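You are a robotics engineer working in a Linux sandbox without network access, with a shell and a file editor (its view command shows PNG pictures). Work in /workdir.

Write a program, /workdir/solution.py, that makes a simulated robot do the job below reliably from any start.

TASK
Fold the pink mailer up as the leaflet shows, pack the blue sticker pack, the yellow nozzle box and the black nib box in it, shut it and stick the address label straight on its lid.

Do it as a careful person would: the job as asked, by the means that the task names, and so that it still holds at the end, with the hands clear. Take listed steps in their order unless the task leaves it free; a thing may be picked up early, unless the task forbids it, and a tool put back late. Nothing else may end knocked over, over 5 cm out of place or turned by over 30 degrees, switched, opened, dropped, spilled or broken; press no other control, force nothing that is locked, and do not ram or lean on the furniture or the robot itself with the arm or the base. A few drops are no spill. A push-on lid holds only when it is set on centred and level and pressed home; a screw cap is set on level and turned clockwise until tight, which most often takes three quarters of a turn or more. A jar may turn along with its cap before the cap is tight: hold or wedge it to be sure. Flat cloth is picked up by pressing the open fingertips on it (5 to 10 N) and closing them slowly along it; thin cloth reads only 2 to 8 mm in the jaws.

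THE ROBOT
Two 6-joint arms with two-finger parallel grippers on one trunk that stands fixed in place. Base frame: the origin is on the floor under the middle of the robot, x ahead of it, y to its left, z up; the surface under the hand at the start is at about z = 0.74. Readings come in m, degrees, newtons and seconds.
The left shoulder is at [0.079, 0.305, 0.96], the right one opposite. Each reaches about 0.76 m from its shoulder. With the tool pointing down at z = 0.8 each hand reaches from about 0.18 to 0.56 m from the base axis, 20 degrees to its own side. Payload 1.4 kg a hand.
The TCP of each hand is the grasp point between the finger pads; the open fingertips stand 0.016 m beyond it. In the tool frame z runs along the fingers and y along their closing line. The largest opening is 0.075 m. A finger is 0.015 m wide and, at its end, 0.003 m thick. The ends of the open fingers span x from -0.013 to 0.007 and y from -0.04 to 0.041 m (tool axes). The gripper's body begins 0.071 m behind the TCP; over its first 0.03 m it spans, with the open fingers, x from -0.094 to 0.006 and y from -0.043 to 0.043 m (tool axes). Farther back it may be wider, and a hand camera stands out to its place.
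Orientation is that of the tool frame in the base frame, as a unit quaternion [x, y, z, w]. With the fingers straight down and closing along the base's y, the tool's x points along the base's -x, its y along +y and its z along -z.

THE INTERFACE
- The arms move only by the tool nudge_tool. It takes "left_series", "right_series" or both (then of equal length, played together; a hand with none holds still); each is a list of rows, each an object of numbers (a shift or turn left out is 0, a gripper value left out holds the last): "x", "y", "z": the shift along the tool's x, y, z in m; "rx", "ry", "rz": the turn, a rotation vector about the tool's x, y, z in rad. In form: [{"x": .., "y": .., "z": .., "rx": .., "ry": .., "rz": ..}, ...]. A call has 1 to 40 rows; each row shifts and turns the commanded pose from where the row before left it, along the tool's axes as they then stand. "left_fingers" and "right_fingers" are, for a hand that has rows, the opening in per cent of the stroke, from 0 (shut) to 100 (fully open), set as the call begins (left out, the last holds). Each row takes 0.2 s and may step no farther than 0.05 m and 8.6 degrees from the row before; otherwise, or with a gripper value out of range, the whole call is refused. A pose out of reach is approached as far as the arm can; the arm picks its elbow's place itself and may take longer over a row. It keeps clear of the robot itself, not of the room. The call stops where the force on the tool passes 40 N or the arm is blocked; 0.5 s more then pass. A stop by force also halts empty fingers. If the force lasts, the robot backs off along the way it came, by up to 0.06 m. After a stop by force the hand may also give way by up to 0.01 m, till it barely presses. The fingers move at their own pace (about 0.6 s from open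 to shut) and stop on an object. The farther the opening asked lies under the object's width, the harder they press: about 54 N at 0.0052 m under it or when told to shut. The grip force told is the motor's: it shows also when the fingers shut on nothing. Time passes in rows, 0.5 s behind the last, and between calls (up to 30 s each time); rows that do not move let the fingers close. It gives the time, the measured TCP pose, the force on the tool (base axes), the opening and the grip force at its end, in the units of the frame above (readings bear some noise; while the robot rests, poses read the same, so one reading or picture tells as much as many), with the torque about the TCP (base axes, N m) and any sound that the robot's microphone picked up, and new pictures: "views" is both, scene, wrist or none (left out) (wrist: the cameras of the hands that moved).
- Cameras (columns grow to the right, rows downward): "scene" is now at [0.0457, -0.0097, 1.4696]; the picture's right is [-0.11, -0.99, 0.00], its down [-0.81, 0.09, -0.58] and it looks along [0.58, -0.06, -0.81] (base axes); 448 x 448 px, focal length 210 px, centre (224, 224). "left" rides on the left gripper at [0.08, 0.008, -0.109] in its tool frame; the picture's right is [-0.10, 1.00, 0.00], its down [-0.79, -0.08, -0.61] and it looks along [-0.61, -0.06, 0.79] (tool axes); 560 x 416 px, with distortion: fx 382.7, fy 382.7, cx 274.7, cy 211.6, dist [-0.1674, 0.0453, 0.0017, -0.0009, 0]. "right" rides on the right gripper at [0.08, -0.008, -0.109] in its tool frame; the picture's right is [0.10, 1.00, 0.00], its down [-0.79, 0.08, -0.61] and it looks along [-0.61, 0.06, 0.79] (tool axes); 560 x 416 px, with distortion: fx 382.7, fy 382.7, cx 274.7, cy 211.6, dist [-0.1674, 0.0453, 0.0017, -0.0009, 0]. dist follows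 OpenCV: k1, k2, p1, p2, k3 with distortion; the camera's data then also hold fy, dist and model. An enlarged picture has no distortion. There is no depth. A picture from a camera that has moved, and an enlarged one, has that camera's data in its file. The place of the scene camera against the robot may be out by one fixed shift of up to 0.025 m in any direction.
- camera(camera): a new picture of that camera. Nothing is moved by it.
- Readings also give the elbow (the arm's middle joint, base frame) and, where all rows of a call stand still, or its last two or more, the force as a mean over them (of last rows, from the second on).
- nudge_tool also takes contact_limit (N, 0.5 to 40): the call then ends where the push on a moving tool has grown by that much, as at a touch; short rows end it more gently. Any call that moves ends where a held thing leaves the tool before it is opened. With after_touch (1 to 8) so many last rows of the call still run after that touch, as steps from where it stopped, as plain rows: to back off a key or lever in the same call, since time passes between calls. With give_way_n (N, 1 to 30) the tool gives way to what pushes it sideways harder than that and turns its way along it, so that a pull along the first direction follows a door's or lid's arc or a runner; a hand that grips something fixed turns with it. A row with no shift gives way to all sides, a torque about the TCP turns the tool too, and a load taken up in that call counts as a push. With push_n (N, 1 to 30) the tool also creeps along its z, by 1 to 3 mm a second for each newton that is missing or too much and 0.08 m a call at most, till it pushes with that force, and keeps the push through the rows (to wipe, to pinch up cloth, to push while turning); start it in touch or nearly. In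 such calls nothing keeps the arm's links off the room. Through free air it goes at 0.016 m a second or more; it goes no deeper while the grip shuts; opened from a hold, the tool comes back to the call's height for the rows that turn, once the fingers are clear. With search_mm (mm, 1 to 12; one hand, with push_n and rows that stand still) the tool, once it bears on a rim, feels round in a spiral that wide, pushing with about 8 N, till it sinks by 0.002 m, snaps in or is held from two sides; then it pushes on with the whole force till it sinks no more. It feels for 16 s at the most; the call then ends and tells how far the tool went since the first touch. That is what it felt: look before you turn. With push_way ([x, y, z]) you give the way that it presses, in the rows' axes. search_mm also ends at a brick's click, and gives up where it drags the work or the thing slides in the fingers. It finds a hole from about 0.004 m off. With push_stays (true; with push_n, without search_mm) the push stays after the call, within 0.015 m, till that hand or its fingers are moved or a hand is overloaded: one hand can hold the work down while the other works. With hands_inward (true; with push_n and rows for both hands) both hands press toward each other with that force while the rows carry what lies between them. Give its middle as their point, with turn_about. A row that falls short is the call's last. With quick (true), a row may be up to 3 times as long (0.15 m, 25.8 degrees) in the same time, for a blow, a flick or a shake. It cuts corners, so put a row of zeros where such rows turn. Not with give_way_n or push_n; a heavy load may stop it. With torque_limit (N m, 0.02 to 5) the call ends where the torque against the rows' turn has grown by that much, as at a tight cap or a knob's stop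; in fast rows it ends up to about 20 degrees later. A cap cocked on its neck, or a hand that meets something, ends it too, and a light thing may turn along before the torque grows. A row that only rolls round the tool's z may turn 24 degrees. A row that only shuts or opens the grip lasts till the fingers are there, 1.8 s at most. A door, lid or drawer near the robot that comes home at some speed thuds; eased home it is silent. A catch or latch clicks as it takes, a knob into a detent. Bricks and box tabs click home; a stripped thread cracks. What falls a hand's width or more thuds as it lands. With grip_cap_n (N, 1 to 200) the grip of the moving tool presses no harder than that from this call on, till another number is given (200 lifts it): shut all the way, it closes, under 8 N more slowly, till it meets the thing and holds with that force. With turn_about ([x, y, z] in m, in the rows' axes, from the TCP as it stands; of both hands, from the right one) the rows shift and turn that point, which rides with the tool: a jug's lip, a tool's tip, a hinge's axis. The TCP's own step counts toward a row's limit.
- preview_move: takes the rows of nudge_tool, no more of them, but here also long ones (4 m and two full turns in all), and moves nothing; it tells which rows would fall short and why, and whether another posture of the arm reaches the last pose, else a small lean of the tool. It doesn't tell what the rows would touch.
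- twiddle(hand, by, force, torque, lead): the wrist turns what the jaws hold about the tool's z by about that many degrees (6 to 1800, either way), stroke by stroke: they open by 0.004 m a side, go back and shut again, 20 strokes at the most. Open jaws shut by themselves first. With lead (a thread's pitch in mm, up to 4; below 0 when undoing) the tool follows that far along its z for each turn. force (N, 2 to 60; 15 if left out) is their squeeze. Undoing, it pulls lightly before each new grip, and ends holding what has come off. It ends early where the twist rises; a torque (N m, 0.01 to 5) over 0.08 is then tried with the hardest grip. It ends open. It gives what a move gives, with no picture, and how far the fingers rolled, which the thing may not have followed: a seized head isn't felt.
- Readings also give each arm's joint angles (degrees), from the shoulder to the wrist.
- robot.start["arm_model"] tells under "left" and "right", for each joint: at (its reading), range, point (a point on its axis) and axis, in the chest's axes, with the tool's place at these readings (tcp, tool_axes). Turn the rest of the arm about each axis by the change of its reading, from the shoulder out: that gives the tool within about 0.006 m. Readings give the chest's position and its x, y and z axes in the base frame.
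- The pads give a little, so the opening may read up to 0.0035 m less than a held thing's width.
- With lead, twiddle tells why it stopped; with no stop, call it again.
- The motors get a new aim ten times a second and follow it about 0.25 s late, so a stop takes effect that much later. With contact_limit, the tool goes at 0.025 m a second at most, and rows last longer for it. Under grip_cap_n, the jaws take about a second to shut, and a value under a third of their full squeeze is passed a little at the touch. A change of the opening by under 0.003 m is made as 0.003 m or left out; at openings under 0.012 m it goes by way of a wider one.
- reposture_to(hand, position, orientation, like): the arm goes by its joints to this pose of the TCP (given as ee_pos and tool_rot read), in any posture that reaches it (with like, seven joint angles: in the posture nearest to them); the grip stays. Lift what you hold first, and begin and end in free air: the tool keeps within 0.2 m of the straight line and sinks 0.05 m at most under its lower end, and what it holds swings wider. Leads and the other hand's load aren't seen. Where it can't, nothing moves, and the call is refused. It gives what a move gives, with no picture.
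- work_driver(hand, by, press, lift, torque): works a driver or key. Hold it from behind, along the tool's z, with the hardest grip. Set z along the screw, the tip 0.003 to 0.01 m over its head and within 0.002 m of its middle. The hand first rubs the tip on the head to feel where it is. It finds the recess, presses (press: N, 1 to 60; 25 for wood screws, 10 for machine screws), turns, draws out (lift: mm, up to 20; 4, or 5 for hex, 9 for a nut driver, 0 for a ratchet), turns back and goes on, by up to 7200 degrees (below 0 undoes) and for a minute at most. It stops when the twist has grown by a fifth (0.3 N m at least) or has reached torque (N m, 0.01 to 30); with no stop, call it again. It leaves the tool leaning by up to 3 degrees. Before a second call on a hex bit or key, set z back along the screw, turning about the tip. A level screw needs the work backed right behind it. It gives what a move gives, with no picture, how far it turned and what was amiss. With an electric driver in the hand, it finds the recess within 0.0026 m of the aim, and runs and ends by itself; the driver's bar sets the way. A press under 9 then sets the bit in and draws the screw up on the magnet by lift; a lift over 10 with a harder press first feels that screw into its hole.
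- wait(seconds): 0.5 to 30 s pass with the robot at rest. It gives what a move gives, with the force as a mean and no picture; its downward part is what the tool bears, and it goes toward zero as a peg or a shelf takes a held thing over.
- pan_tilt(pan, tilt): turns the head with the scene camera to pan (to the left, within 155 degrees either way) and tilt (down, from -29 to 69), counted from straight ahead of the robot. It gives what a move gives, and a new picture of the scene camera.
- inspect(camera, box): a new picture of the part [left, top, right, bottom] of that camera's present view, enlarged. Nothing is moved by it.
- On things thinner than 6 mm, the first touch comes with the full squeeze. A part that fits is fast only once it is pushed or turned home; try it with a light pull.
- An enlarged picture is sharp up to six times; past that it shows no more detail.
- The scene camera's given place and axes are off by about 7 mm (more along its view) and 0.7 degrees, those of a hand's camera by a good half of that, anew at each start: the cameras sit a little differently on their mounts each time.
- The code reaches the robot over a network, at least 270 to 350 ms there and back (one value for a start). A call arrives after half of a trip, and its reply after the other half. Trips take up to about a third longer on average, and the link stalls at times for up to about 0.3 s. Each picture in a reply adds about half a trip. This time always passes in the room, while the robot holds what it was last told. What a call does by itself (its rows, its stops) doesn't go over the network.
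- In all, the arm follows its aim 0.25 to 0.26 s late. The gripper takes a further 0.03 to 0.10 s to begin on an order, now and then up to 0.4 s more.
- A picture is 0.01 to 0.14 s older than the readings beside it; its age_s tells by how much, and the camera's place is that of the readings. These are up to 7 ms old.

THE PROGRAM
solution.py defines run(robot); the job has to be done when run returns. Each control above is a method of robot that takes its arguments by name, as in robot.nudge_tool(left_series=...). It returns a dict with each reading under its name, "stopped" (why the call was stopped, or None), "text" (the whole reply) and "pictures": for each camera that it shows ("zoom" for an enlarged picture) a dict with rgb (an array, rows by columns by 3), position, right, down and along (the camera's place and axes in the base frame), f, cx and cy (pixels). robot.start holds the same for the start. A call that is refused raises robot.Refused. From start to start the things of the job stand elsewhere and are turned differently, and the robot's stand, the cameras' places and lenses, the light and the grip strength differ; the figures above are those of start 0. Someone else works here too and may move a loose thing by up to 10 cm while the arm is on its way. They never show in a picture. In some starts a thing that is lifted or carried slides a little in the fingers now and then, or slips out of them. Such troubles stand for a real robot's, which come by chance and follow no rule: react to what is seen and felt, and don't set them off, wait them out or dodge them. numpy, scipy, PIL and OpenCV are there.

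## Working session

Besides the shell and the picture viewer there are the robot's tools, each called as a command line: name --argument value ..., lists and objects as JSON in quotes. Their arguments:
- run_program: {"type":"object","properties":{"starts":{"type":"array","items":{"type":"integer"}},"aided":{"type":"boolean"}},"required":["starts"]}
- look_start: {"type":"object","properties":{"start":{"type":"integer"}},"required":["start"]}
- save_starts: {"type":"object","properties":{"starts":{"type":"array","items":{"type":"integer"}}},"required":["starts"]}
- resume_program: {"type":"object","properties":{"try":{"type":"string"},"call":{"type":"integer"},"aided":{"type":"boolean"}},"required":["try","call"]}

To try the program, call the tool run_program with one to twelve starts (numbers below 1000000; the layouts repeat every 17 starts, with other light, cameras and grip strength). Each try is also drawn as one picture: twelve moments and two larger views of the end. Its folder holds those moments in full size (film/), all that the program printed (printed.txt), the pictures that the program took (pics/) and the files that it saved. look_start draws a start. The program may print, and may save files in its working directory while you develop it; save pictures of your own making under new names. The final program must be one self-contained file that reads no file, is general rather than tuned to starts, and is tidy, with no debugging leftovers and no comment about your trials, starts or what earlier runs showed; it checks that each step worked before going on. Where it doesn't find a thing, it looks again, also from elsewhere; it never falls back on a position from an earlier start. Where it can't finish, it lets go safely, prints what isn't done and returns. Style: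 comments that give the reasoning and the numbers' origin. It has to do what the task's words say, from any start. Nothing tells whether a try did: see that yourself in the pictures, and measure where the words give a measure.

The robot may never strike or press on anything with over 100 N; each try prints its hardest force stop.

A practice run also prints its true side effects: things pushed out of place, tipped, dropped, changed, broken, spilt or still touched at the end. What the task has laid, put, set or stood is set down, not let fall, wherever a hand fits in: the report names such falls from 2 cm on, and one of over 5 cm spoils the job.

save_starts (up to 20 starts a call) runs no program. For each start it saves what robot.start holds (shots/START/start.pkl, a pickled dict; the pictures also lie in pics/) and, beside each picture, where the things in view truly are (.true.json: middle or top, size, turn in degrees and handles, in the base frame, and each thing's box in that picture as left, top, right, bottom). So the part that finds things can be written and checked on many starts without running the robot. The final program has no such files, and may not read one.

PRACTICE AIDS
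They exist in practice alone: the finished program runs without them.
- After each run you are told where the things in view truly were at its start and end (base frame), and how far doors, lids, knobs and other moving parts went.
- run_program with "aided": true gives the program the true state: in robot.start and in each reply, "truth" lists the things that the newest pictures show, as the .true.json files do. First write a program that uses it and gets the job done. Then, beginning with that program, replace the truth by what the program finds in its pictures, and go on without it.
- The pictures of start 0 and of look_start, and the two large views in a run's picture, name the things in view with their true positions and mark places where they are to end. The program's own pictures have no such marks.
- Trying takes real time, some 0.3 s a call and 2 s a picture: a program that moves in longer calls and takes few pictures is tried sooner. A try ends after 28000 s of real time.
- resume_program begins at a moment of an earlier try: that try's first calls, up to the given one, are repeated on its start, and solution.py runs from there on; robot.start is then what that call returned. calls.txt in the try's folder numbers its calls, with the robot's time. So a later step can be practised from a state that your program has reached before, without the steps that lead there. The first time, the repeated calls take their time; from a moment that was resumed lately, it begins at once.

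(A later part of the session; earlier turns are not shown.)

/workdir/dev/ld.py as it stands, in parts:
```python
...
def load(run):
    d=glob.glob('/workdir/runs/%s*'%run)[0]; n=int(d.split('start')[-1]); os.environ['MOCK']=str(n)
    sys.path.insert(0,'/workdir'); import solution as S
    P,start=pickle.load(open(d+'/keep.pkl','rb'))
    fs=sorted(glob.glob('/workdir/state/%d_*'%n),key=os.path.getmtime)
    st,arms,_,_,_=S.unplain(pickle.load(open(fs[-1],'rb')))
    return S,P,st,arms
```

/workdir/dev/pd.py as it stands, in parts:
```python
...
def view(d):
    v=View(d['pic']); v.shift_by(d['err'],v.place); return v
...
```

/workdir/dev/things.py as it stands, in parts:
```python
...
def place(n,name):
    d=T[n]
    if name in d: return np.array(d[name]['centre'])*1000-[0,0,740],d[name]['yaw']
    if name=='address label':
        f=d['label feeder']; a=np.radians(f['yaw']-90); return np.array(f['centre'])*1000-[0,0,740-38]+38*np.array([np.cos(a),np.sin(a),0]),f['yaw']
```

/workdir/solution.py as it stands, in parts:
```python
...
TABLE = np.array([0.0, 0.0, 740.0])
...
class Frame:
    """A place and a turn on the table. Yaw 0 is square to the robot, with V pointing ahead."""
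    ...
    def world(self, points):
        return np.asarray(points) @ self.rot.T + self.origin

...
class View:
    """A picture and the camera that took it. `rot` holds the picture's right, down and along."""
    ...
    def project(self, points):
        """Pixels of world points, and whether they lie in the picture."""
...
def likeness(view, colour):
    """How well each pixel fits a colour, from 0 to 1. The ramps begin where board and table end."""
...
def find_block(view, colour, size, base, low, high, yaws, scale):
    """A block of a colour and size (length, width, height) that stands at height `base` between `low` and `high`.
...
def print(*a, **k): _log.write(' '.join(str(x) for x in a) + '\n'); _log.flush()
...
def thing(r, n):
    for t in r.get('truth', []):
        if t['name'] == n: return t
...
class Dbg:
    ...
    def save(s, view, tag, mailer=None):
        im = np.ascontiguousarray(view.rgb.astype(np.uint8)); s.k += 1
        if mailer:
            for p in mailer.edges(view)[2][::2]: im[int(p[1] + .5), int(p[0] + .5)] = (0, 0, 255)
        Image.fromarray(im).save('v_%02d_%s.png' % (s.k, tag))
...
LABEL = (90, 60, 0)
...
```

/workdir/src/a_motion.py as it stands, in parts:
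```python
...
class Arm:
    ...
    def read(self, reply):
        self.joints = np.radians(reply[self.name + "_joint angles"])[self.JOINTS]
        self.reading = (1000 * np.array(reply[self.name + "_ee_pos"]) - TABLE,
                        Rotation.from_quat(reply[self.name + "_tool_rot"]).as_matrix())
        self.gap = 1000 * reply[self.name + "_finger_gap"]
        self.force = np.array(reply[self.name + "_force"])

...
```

```bash
cd /workdir && cat dev/dbg.py; cat dev/things.py; cat dev/ik.py; cat dev/lab2.py; ls runs | tail -20
```

```text
# ---------------- development only ----------------
import os, pickle, builtins, sys
from PIL import Image
sys.path.insert(0, '/workdir/dev'); import things
np.set_printoptions(precision=1, suppress=True, linewidth=200)
MOCK = os.environ.get('MOCK')
START = int(MOCK) if MOCK else int(os.getcwd().split('start')[-1].split('_')[0])
VAR = START // 17
_log = sys.stdout if MOCK else open('log.txt', 'w')
def print(*a, **k): _log.write(' '.join(str(x) for x in a) + '\n'); _log.flush()
PRIOR = {LEFT: ([0, -.65, .65, -2.1, 1.7, -4.35], [-8, -7, -2.2]), RIGHT: ([.2, -1.1, .7, -2.05, 1.8, 0], [-8.3, 2.5, -3.7])}
SH = {'left ': 'L', 'right ': 'R', 'front ': 'f', 'back ': 'b', 'outer wall': 'o', 'inner wall': 'i', 'wall top': 't', 'lid wing': 'w', 'tuck flap': 'tuck', 'wall': 'W', 'ear': 'e'}
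def thing(r, n):
    for t in r.get('truth', []):
        if t['name'] == n: return t
GAUGE = [Frame(0, 0, 90)]
def truth_frame(r):
    t = thing(r, 'pink mailer')
    return Frame(*GAUGE[0].world(vec(*t['centre']) * 1000)[:2], t['yaw'] + GAUGE[0].yaw) if t else None
def plain(o):
    if isinstance(o, dict): return {k: plain(v) for k, v in o.items()}
    if isinstance(o, (list, tuple)): return type(o)(plain(v) for v in o)
    if type(o).__name__ in globals() and hasattr(o, '__dict__') and type(o).__module__ == __name__: return {'__cls': type(o).__name__, **plain(o.__dict__)}
    return o
def unplain(o):
    if isinstance(o, dict):
        d = {k: unplain(v) for k, v in o.items()}
        if '__cls' in d:
            x = object.__new__(globals()[d.pop('__cls')]); x.__dict__.update(d); return x
        return d
    if isinstance(o, (list, tuple)): return type(o)(unplain(v) for v in o)
    return o
KEY = {'front wall': 'front', 'back wall': 'back', 'lid': 'lid', 'tuck flap': 'tuck'}
for _s, _n in NAME.items():
    for _a, _b in (('outer wall', 'outer'), ('inner wall', 'inner'), ('wall top', 'top'), ('lid wing', 'wing'), ('front ear', 'front ear'), ('back ear', 'back ear')): KEY[_n + ' ' + _a] = (_b, _s)
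class Spy:
    """wraps the robot: counts calls, logs odd replies, keeps pictures"""
    def __init__(s, robot): s.r = robot; s.start = robot.start; s.Refused = robot.Refused; s.n = s.nb = 0; s.pics = []; s.calls = []; s.last = robot.start; s.rig = None; s.ang = {}; s.tag = ''
    def __getattr__(s, name):
        def f(**k):
            r = getattr(s.r, name)(**k); s.n += 1; s.last = {**s.last, **r}
            if not MOCK: s.calls.append(dict(n=s.n, name=name, k=k, r={a: b for a, b in r.items() if a not in ('pictures', 'arm_model')}))
            for l in r['text'].split('\n'):
                if l.strip() and not l.startswith(('left_', 'right_', 'chest', 'head', 't:', 'left joints', 'right joints')) and 'stops so far' not in l and name not in ('inspect', 'camera', 'preview_move', 'pan_tilt'): s.bad(l)
            for key, p in r.get('pictures', {}).items():
                if not MOCK:
                    s.pics.append(dict(n=s.n, key=key, pic=p, tag=s.tag, r={a: b for a, b in s.last.items() if a not in ('pictures', 'arm_model')}))
            return r
        return f
    def bad(s, l):
        s.nb += 1
        if s.nb < 40: print('  !!', s.n, l.replace('hand out of reach, approached as far as the arm can', 'short').replace('(the readings are from after the stop); the commanded pose is now the measured one', '')[:130])
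        if s.nb == 60: raise Failed('too many odd replies')
    def dump(s):
        if not MOCK: pickle.dump((s.pics, s.start), open('keep.pkl', 'wb')); pickle.dump(s.calls, open('calls.pkl', 'wb'))
class Dbg:
    def setup(s, spy):
        s.spy = spy; s.prev = {}; s.k = 0; s.mock_in = set()
    def use_prior(s):
        for side, a in s.rig.arm.items():
            a.offsets = np.radians(PRIOR[side][0]); a.shift = vec(*PRIOR[side][1]); a.rebase()
    def set_gauge(s):
        s.gauge = GAUGE[0]
        if MOCK or not truth_frame(s.spy.last): return
        f = truth_frame(s.spy.last); dy = s.box.yaw - f.yaw; s.gauge = GAUGE[0] = Frame(*(s.box.origin - turn(Z, dy) @ f.origin)[:2], 90 + dy)
        print('gauge', s.box.origin - f.origin, round(dy, 1), 'scene', s.scene_error[:3], np.degrees(s.scene_error[3:]))
    def relocate(s):
        f = truth_frame(s.spy.last)
        if f and not MOCK: s.box = f
    def st(s, tag, *sides):
        if MOCK: s.spy.r.report(tag); return
        a = {}
        for t in s.spy.last.get('truth', []):
            if 'now' in t:
                k = t['name'][12:]
                for x, y in SH.items(): k = k.replace(x, y)
                a[k] = t['now']
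        o = ' '.join(f'{k}={v:.0f}' for k, v in sorted(a.items()) if abs(v - s.prev.get(k, 0)) > 1.4); s.prev.update({k: v for k, v in a.items() if abs(v - s.prev.get(k, 0)) > 1.4})
        f = truth_frame(s.spy.last); t = thing(s.spy.last, 'pink mailer')
        if f:
            d = s.box.local(f.origin); y = f.yaw - s.box.yaw
            if np.linalg.norm(d) > 1.5 or abs(y) > 1 or t['tilt'] > 1: o += f" |{d[0]:.0f},{d[1]:.0f} y{y:.0f} t{t['tilt']}"
        hs = []
        for side in sides:
            arm = s.rig.arm[side]; p = s.box.local(arm.here(arm.aim.point).place); F = s.box.rot.T @ arm.force
            hs.append(f"{NAME[side][0]}({p[0]:.0f},{p[1]:.0f},{p[2]:.1f})F({F[0]:.0f},{F[1]:.0f},{F[2]:.0f})g{arm.gap:.0f}")
        print(f'[{s.spy.n}] {tag}'.replace('array','').replace(' ',''), *hs, o)
    def hint(s, angles):
        if MOCK: s.spy.r.angles.update(angles); s.spy.r.job = s
    def save(s, view, tag, mailer=None):
        im = np.ascontiguousarray(view.rgb.astype(np.uint8)); s.k += 1
        if mailer:
            for p in mailer.edges(view)[2][::2]: im[int(p[1] + .5), int(p[0] + .5)] = (0, 0, 255)
        Image.fromarray(im).save('v_%02d_%s.png' % (s.k, tag))
    def seen(s, m, share, creases, view):
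        s.save(view, 'look', m); f = truth_frame(s.spy.last); T = {KEY[t['name'][12:]]: t['now'] for t in s.spy.last.get('truth', []) if 'now' in t}
        moved = s.box.local(m.box.origin)[:2]; old = s.box; s.box = m.box; s.st('look'); s.box = old
        nm = lambda k: k if isinstance(k, str) else k[0] + 'LR'[k[1] > 0]
        print(f'    seen {m.box.origin[:2].round()} y{m.box.yaw:.1f} moved {moved.round()} share {share:.2f}', *[f"{nm(k)}:{m.angles.get(k, 0):.0f}" for k in creases],
              *[f"!{nm(k)}:{m.angles.get(k, 0):.0f}/{a:.0f}" for k, a in T.items() if abs(m.angles.get(k, 0) - a) > 10])
    def found(s, name, frame, score):
        if MOCK: return
        t = thing(s.spy.last, name); e = ''
        if t and score > 0.25: e = f"err {frame.local(GAUGE[0].world(vec(*t['centre']) * 1000))[:2]} {wrap(t['yaw'] + GAUGE[0].yaw - 90 * (name != 'address label') - frame.yaw, 180):.1f}"
        print(f'    [{s.spy.n}] {name[:4]} {frame.origin[:2].round()} {frame.yaw:.0f} s{score:.2f}', e)
    def goods(s, *names):
        if MOCK or not s.spy.start.get('truth'): return
        s.spy.camera(camera='scene')
        for n in names:
            t = thing(s.spy.last, n)
            if t: print('   ', n, s.box.local(GAUGE[0].world(vec(*t['centre']) * 1000 - TABLE)), round(wrap(t['yaw'] + GAUGE[0].yaw - s.box.yaw, 180), 1), t['tilt'])
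    def mark(s, name):
        """store the state for resume_program"""
        if MOCK: pickle.dumps(unplain(plain(s.rig.arm)) and plain((s.box, s.rig.arm))); return
        d = {k: v for k, v in s.__dict__.items() if k not in ('rig', 'spy', 'robot', 'eyes', 'scene0')}
        e = {k: v for k, v in s.eyes.__dict__.items() if k not in ('rig', 'robot')} if hasattr(s, 'eyes') else {}
        os.makedirs('/workdir/state', exist_ok=True)
        pickle.dump(plain((d, s.rig.arm, e, s.spy.n, name)), open('/workdir/state/%d_%.1f.pkl' % (START, s.spy.last['t']), 'wb'))
        print(f'== {name}: call {s.spy.n} t={s.spy.last["t"]:.0f}'); s.spy.dump()
    def restore(s):
        t = s.spy.start['t']
        if MOCK or t < 1: return None
        c = [(abs(float(f.split('_')[1][:-4]) - t), -os.path.getmtime('/workdir/state/' + f), f) for f in os.listdir('/workdir/state') if f.startswith('%d_' % START)]
        d, arms, e, n, name = unplain(pickle.load(open('/workdir/state/' + min(c)[2], 'rb')))
        s.__dict__.update(d); s.rig.arm.update(arms); s.spy.n = n; s.rig.take(s.spy.start)
        GAUGE[0] = s.gauge
        print('resumed after', name, min(c)[0]); return name
import pickle,glob,json,numpy as np
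# true start places of the things, from any start of each layout
T={}
for n in range(17):
    d={}
    for f in glob.glob(f'/workdir/shots/{n}/pics/*.true.json'):
        for t in json.load(open(f))['things']: d[t['name']]=t
    T[n]=d
def place(n,name):
    d=T[n]
    if name in d: return np.array(d[name]['centre'])*1000-[0,0,740],d[name]['yaw']
    if name=='address label':
        f=d['label feeder']; a=np.radians(f['yaw']-90); return np.array(f['centre'])*1000-[0,0,740-38]+38*np.array([np.cos(a),np.sin(a),0]),f['yaw']
import pickle,sys,os,re,numpy as np
os.environ['MOCK']='0'; sys.path.insert(0,'/workdir'); sys.path.insert(0,'/workdir/dev')
from solution import *
start=pickle.load(open('shots/0/start.pkl','rb')); L=Arm(start,LEFT); R=Arm(start,RIGHT)
print(np.degrees(L.low),np.degrees(L.high))
for n in (10,12,14,9,6,2,11):
    c,y=things.place(n,'address label'); f=Frame(c[0],c[1],y+90); print(n,c[:2].round(),y+90)
    for lean in (45,35,25):
        o=[]
        for psi in (-40,-30,-20,-10,0,10,20,30):
            rot=tool(-U,(-V,lean))@turn(V,psi); p=f.pose(vec(0,-33,75),rot); q,m=L.solve(p,L.home,0)
            o.append('%d:J6 %.0f%s x%.0f'%(psi,np.degrees(q[5]),'!' if m>1 else '',p.at(-184*Z)[0]))
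        print('  ',lean,*o,sep=' | ')
for lean in (45,35):
  for psi in (-30,-20,0,20,30):
    p=Frame(410,0,0).pose(vec(19,-10,100),tool(-U,(-V,lean))@turn(V,psi)); q,m=L.solve(p,L.home,0); print(lean,psi,np.degrees(q).round(),round(m,1),p.rot[:,2].round(2))
for a in (70,250):
  for lean in (0,12,24):
    cam=vec(cos(a),sin(a),0); p=Pose(vec(226,-298,13)+16*cam,tool(cam,(cam,lean))); q,m=R.solve(p,R.home,0); print(a,lean,np.degrees(q).round(),round(m,1))
import pickle,sys,os,re,numpy as np
os.environ['MOCK']='0'; sys.path.insert(0,'/workdir')
from solution import *
exec(open('dev/lab.py').read().split('def fit')[0].split('minimize\n')[1])
for run,n,x,y,yaw in (('065_start27',28,461,356.7,-34),('065_start60',27,352,338,-15),('065_start18',30,401,444,12.4)):
    d='runs/'+run; P,start=pickle.load(open(d+'/keep.pkl','rb')); a=arm_of(d,start,LEFT); f=Frame(x,y,yaw); print(run)
    p=1000*np.array(start['left_ee_pos']); q=Rotation.from_quat(start['left_tool_rot'])
    for c in pickle.load(open(d+'/calls.pkl','rb')):
        if c['name']!='nudge_tool': continue
        for row in c['k'].get('left_series',[]):
            p=p+q.apply([row['x'],row['y'],row['z']])*1000; q=q*Rotation.from_rotvec([row['rx'],row['ry'],row['rz']])
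        if n<=c['n']<n+6:
            a.read(c['r']); h=a.here(); lo=finger(h.rot,-f.rot[:,1],a.gap); up=finger(h.rot,f.rot[:,1],a.gap)
            print(c['n'],'lo',f.local(h.at(lo)),'up',f.local(h.at(up)),'r-c',a.reading[0]+TABLE-p,np.degrees(unspin(a.reading[1]@q.as_matrix().T)),'F',f.rot.T@a.force,'T',c['r']['left_wrist_torque'],'q',np.degrees(a.joints).round())
054_start179
054_start180
054_start181
055_start7
055_start9
056_start7
057_start7
058_start7
059_start9
060_start7
061_start7
062_start7
063_start35
063_start60
064_start60
064_start7
065_start18
065_start19
065_start27
065_start60
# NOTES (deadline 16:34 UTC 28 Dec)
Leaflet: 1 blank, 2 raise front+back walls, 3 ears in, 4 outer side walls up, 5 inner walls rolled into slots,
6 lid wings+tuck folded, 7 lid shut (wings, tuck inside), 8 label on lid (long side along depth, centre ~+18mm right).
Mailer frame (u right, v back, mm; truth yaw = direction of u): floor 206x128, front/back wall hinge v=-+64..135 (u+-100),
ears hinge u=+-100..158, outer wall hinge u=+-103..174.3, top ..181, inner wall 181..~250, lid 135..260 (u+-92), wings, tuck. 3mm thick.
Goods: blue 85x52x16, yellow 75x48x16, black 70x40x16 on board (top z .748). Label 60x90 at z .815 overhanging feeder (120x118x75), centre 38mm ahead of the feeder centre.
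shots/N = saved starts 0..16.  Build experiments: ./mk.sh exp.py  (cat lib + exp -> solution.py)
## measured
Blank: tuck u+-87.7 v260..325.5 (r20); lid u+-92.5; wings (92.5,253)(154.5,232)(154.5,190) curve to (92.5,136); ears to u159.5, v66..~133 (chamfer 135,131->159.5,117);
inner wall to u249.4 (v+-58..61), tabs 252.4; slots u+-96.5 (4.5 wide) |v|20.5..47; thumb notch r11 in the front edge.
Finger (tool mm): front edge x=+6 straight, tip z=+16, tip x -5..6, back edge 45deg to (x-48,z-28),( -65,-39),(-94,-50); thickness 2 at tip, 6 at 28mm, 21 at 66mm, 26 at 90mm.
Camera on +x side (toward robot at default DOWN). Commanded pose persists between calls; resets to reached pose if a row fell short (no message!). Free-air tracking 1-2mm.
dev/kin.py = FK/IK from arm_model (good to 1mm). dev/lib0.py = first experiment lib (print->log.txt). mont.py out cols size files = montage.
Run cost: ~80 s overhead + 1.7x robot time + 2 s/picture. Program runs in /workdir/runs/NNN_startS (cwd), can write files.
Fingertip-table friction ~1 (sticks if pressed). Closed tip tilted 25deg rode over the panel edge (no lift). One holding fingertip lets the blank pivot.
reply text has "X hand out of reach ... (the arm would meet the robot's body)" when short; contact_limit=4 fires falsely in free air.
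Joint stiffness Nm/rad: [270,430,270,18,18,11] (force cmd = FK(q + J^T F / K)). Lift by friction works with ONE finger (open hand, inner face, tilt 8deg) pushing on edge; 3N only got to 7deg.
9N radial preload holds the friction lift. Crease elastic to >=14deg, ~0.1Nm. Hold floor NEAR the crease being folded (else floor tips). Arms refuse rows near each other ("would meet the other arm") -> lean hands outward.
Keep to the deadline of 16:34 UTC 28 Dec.
```

```bash
cd /workdir && cat runs/065_start19/log.txt; cat runs/065_start27/log.txt; ls runs/065_start19; cat dev/ld.py; ls dev; ls shots | tr '\n' ' '
```

```text
cal [1.  0.4 1.4 2.6 1.2 1.6 2.  0.7 4.3 2.6 1.4 0.5] 
  [ 0.7 -0.2  0.2 -0.8  2.6  0.6] [-1.8 -3.   2.8] [-8.2 -1.2  4.7] 
  [-0.1  0.2  0.   1.   0.7 -1.9] [ 2.   3.7 -0.3] [-4.3 -1.7  4.4]
gauge [1.2 0.8 0. ] -0.1 scene [  0.7 -17.4   1.6] [ 0.7  0.2 -0. ]
    [14] blue [ 436. -470.] 0 s0.98 err [2.8 2.2] 0.9
    [16] yell [ 436. -386.] 1 s0.93 err [1.8 1.3] -0.1
    [18] blac [ 436. -552.] 1 s0.87 err [4.9 3. ] -0.1
    [20] addr [ 269. -668.] -21 s0.04 
    [22] addr [ 684. -182.] 68 s0.35 err [-524.4  305.1] -51.1
    [24] addr [ 723. -652.] -46 s0.30 err [-363.6 -967.2] 62.9
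FAILED the address label is not to be seen
cal [1.  1.9 4.3 1.9 1.6 1.1 1.5 1.2 2.7 2.  1.8 0.8] 
  [-1.1 -0.4  0.1 -0.4 -0.9 -1.2] [ 3.1 -2.  -0. ] [-1.6  2.2  1.9] 
  [ 0.6 -0.5  0.2 -2.5  1.7 -1.8] [-1.8  2.1 -1.1] [-8.5  0.3  3.4]
gauge [9.2 2.8 0. ] 0.1 scene [-12.3  -5.4  -7.3] [ 0.5 -0.  -0.1]
    [14] blue [ 416. -386.] 126 s0.97 err [-2.2 -1.1] -0.9
    [16] yell [ 348. -436.] 126 s0.86 err [-2.6 -0.9] -0.9
    [18] blac [ 484. -337.] 126 s0.71 err [-1.  -1.8] -0.9
    [20] addr [464. 355.] -33 s0.53 err [-1.2  0.2] -0.9
grasp blue sticker pack 1 [-0.5  0.7 -0.4]
grasp yellow nozzle box 1 [-0.5  0.7 -0.4]
grasp black nib box 1 [-0.5  0.7 -0.4]
    [25] addr [464. 355.] -33 s0.53 err [-1.2  0.2] -0.9
lean (35, 16)
    [27] addr [464. 355.] -33 s0.53 err [-1.2  0.2] -0.9
    [28] addr [461. 356.] -34 s0.64 err [-2.1  3.2] 0.1
   soft [  0.7 -20.4  86.1] -21.882917236212553 86.8298245314679 0.0 [ 2.9 -0.8  0.5] 0.0
   hard [  0.7 -20.4  86.1] 0.0 [ 2.5 -0.4 -1.3] 0.0
[38]peeled l(-360,44,174.9)F(-1,1,-1)g0  |-54,-14 y12 t0
    address label [-344.    78.8   75. ] -25.9 0
    [39] addr [481. 346.] -25 s0.53 err [-1.5  7.9] -0.9
skew None
calls.pkl
calls.txt
film
film.png
keep.pkl
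log.txt
pics
printed.txt
solution.py
import pickle,sys,os,glob,numpy as np
def load(run):
    d=glob.glob('/workdir/runs/%s*'%run)[0]; n=int(d.split('start')[-1]); os.environ['MOCK']=str(n)
    sys.path.insert(0,'/workdir'); import solution as S
    P,start=pickle.load(open(d+'/keep.pkl','rb'))
    fs=sorted(glob.glob('/workdir/state/%d_*'%n),key=os.path.getmtime)
    st,arms,_,_,_=S.unplain(pickle.load(open(fs[-1],'rb')))
    return S,P,st,arms
__pycache__
a.py
cal.py
cal2.py
calls.py
cl.py
col.py
cpl.py
dbg.py
e1.py
e2.py
e3.py
e4.py
e5.py
e6.py
e7.py
e8.py
e9.py
g0.py
g1.py
g2.py
g3.py
g4.py
g5.py
h_lid_050.py
ik.py
kin.py
lab.py
lab2.py
lay.py
lay2.py
ld.py
lib0.py
lib1.py
lib2.py
mock.py
mockall.sh
ov.py
p1.py
p2.py
p3.py
p4.py
pd.py
prim.py
q.py
q1.py
q2.py
q3.py
q4.py
q5.py
q6.py
q7.py
q8.py
q9.py
qq.py
rect.py
src_053
stiff.py
t1.py
t2.py
t3.py
t4.py
tab.py
things.py
tips.py
tr.py
tr2.py
x1.py
x2.py
x3.py
x4.py
x5.py
x6.py
zb.py
0 1 10 11 12 13 14 15 16 2 3 4 5 6 7 8 9 
```

```bash
cd /workdir && ls runs | grep -E '^05[0-9]|^06' | tr '\n' ' '; cat > dev/lv.py <<'E'
import pickle,sys,os,numpy as np
os.environ['MOCK']='0'; sys.path.insert(0,'/workdir')
from solution import *
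P,start=pickle.load(open('runs/065_start19/keep.pkl','rb'))
ims=[]
for p in P:
    print(p['n'],p['key'],p['pic']['rgb'].shape)
    if p['n'] in (19,):
        v=View(p['pic']); ims+= [p['pic']['rgb'], np.dstack([255*likeness(v,'white').clip(0,1)]*3).astype(np.uint8)]
Image.fromarray(np.hstack(ims)).save('/tmp/lv.png')
E
python3 dev/lv.py | tail -12
```

```text
050_start9 051_start9 052_start9 053_start9 054_start170 054_start171 054_start172 054_start173 054_start174 054_start175 054_start176 054_start177 054_start178 054_start179 054_start180 054_start181 055_start7 055_start9 056_start7 057_start7 058_start7 059_start9 060_start7 061_start7 062_start7 063_start35 063_start60 064_start60 064_start7 065_start18 065_start19 065_start27 065_start60 11 scene (448, 448, 3)
12 zoom (448, 448, 3)
13 zoom (448, 448, 3)
14 zoom (448, 448, 3)
15 zoom (448, 448, 3)
16 zoom (448, 448, 3)
17 zoom (448, 448, 3)
18 zoom (448, 448, 3)
19 zoom (448, 448, 3)
20 zoom (448, 448, 3)
21 right (416, 560, 3)
23 left (416, 560, 3)
```

View /tmp/lv.png

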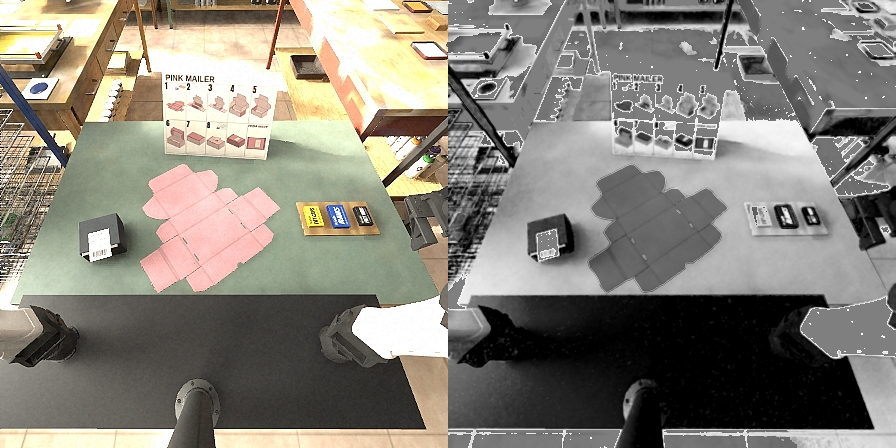

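```bash
cd /workdir && cat > dev/lv.py <<'E'
import pickle,sys,os,glob,numpy as np
os.environ['MOCK']='0'; sys.path.insert(0,'/workdir')
import solution as S
from solution import *
old=S.likeness
def new(view,colour):
    def ramp(values, none, full):
        return ((values - none) / (full - none)).clip(0, 1)
    red, green, blue = view.hue
    # the weakest colour channel: high only on white
    least=np.log(view.rgb.min(2)+15)
    top=np.percentile(least,98.5)
    return ramp(least, top-1.0, top-0.1)
def new2(view,colour):
    def ramp(values, none, full):
        return ((values - none) / (full - none)).clip(0, 1)
    red, green, blue = view.hue
    pink=np.where(view.rgb.min(2)>240,0,view.pink)
    bright = np.log(view.light / np.median(view.light))
    grey = ramp(red - blue, 0.2, 0.1) * ramp(blue - red, 0.16, 0.08) * ramp(pink, 0.14, 0.07)
    black = grey * (ramp(pink, -0.06, -0.02) * ramp(bright, 0.5, 0.1) + ramp(bright, -0.1, -0.7)) / 2
    return (ramp(bright, -0.3, 0.5) + 1 - black - ramp(pink, 0.05, 0.15)).clip(0) / 2
tiles=[]
for d in sorted(glob.glob('runs/054*')+glob.glob('runs/06*')):
    if not os.path.exists(d+'/keep.pkl'): continue
    P,start=pickle.load(open(d+'/keep.pkl','rb')); done=set(); out=[]
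    for p in P[::-1]:
        t=thing(p['r'],'address label')
        if not t or p['key'] not in('zoom','left') or t['tilt']>5: continue
        v=View(p['pic']); c=np.array(t['centre'])*1000-TABLE
        f=Frame(c[0],c[1],t['yaw']+90); px,ok=v.project(f.world([(u*30,w*45,c[2]) for u in (-1,1) for w in (-1,1)]))
        if not ok.all() or np.linalg.norm(px[0]-px[3])<70: continue
        k=(p['key'],abs(c[1])<200)
        if k in done: continue
        done.add(k); o=[]
        for fn in (old,new2,new):
            S.likeness=fn; g,s=find_block(v,'white',LABEL,c[2],f.origin-30,f.origin+30,f.yaw+np.arange(-9,10,1.5),1.5); o.append('%.2f/%+.0f'%(s,g.yaw-f.yaw))
        out.append('%s%s '%(p['key'],'*LID'*int(k[1]))+' '.join(o))
        if k[1]: tiles.append(p['pic']['rgb'][:416,:448])
    print(d[5:],*out,sep=' | ')
Image.fromarray(np.hstack(tiles)).save('/tmp/lv.png')
E
python3 dev/lv.py
```

```text
054_start170 left 0.60/+0 0.60/+0 0.75/+0 zoom 0.61/+2 0.61/+2 0.65/+2
054_start171 left 0.44/-6 0.46/-2 0.54/-2 zoom 0.65/+2 0.65/+2 0.69/+2
054_start172 left 0.61/+0 0.67/+0 0.79/+0 zoom 0.58/+0 0.58/+0 0.74/+0
054_start173 left 0.66/+0 0.66/+0 0.84/+0 zoom 0.54/+2 0.54/+2 0.65/+0
054_start174 left 0.50/+4 0.50/+4 0.64/+3 zoom 0.63/+2 0.63/+2 0.83/+2
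054_start175 left 0.57/-2 0.57/-2 0.74/-2 zoom 0.63/+0 0.63/+0 0.72/+0
054_start176 left 0.36/+2 0.36/-4 0.46/-3 zoom 0.52/+2 0.61/+2 0.69/+2
054_start177 left 0.52/+4 0.62/+4 0.74/+4 zoom 0.59/+0 0.59/+0 0.74/+0
054_start178 left 0.59/+4 0.59/+4 0.72/+3 zoom 0.53/+0 0.66/+0 0.66/+0
054_start179 left 0.39/+3 0.39/+3 0.47/+3 zoom 0.57/+0 0.57/+0 0.71/+0
054_start180 left 0.66/+0 0.66/+0 0.75/+0 zoom 0.56/+0 0.56/+0 0.60/+0
054_start181 left 0.67/-2 0.68/-2 0.79/-2 zoom 0.69/+2 0.69/+2 0.66/+2
060_start7
061_start7 zoom*LID 0.37/+0 0.59/+0 0.30/+0 left 0.41/+4 0.55/+3 0.60/+3 zoom 0.57/+0 0.68/+0 0.73/+0
062_start7
063_start35 zoom 0.55/+2 0.66/+2 0.74/+2
063_start60 zoom*LID 0.41/+0 0.56/+0 0.37/+0 left 0.39/+0 0.39/+3 0.47/+2 zoom 0.52/+2 0.52/+2 0.74/+2
064_start60 left 0.38/+2 0.39/+2 0.44/+0 zoom 0.52/+2 0.52/+2 0.74/+2
064_start7 left 0.41/+4 0.50/+4 0.51/+6 zoom 0.58/+0 0.69/+0 0.74/+0
065_start18 left 0.51/-2 0.51/-2 0.63/-2 zoom 0.65/+0 0.65/+0 0.74/+0
065_start19
065_start27 left 0.63/+0 0.71/+0 0.82/+0 zoom 0.53/+2 0.53/+2 0.61/+2
065_start60 left 0.38/+0 0.40/+3 0.46/+0 zoom 0.51/+2 0.51/+2 0.74/+2
```

```bash
cd /workdir && python3 - <<'E'
import re
s=open('dev/lv.py').read()
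s=s.replace("tiles=[]","""def new3(view,colour):
    def ramp(values, none, full):
        return ((values - none) / (full - none)).clip(0, 1)
    least=view.rgb.min(2)
    bright=np.log((least+15)/(np.percentile(least,98.5)+15))
    return ramp(bright,-1,-0.1)*(1-0.7*ramp(view.pink,0.05,0.15)*(least<240))
tiles=[]""").replace("(old,new2,new)","(new,new3)")
s=s.replace("Image.fromarray(np.hstack(tiles))","""tiles=[]
for d in ('061_start7','063_start60','064_start60','064_start7','065_start18','065_start60'):
    P,start=pickle.load(open('runs/'+d+'/keep.pkl','rb')); L=[p for p in P if p['key']=='left'][-2:]
    c,y=things.place(int(d.split('start')[1])%17,'address label'); f=Frame(c[0],c[1],y+90); o=[]
    for p in L:
        v=View(p['pic'])
        for fn in (old,new3):
            S.likeness=fn; g,s=find_block(v,'white',LABEL,75,f.origin-30,f.origin+30,f.yaw+np.arange(-9,10,1.5),1.5); o.append('%.2f/%+.0f'%(s,g.yaw-f.yaw))
    print(d,*o); tiles.append(np.vstack([p['pic']['rgb'][::2,::2] for p in L]))
Image.fromarray(np.hstack(tiles))""")
open('dev/lv.py','w').write(s)
E
python3 dev/lv.py
```

```text
054_start170 left 0.75/+0 0.75/+0 zoom 0.65/+2 0.65/+2
054_start171 left 0.54/-2 0.54/-2 zoom 0.69/+2 0.69/+2
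054_start172 left 0.79/+0 0.79/+0 zoom 0.74/+0 0.74/+0
054_start173 left 0.84/+0 0.84/+0 zoom 0.65/+0 0.54/+0
054_start174 left 0.64/+3 0.64/+3 zoom 0.83/+2 0.72/+2
054_start175 left 0.74/-2 0.68/-2 zoom 0.72/+0 0.72/+0
054_start176 left 0.46/-3 0.44/-3 zoom 0.69/+2 0.67/+2
054_start177 left 0.74/+4 0.74/+4 zoom 0.74/+0 0.74/+0
054_start178 left 0.72/+3 0.72/+3 zoom 0.66/+0 0.66/+0
054_start179 left 0.47/+3 0.47/+3 zoom 0.71/+0 0.63/+0
054_start180 left 0.75/+0 0.78/+0 zoom 0.60/+0 0.60/+0
054_start181 left 0.79/-2 0.80/-2 zoom 0.66/+2 0.66/+2
060_start7
061_start7 zoom*LID 0.30/+0 0.73/+0 left 0.60/+3 0.60/+3 zoom 0.73/+0 0.73/+0
062_start7
063_start35 zoom 0.74/+2 0.74/+2
063_start60 zoom*LID 0.37/+0 0.71/+0 left 0.47/+2 0.47/+2 zoom 0.74/+2 0.69/+2
064_start60 left 0.44/+0 0.44/+0 zoom 0.74/+2 0.67/+2
064_start7 left 0.51/+6 0.51/+9 zoom 0.74/+0 0.74/+0
065_start18 left 0.63/-2 0.63/-2 zoom 0.74/+0 0.74/+0
065_start19
065_start27 left 0.82/+0 0.82/+0 zoom 0.61/+2 0.61/+2
065_start60 left 0.46/+0 0.46/+0 zoom 0.74/+2 0.67/+2
061_start7 0.41/+4 0.60/+3 0.03/-9 0.14/-6
063_start60 0.39/+0 0.47/+2 0.11/+3 0.16/-9
064_start60 0.37/+0 0.43/-2 0.38/+0 0.44/+0
064_start7 0.42/+8 0.52/+9 0.45/+3 0.55/+4
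065_start18 0.51/-2 0.63/-2 0.05/+9 0.11/-6
065_start60 0.38/+0 0.46/+0 0.10/-9 0.12/-9
```

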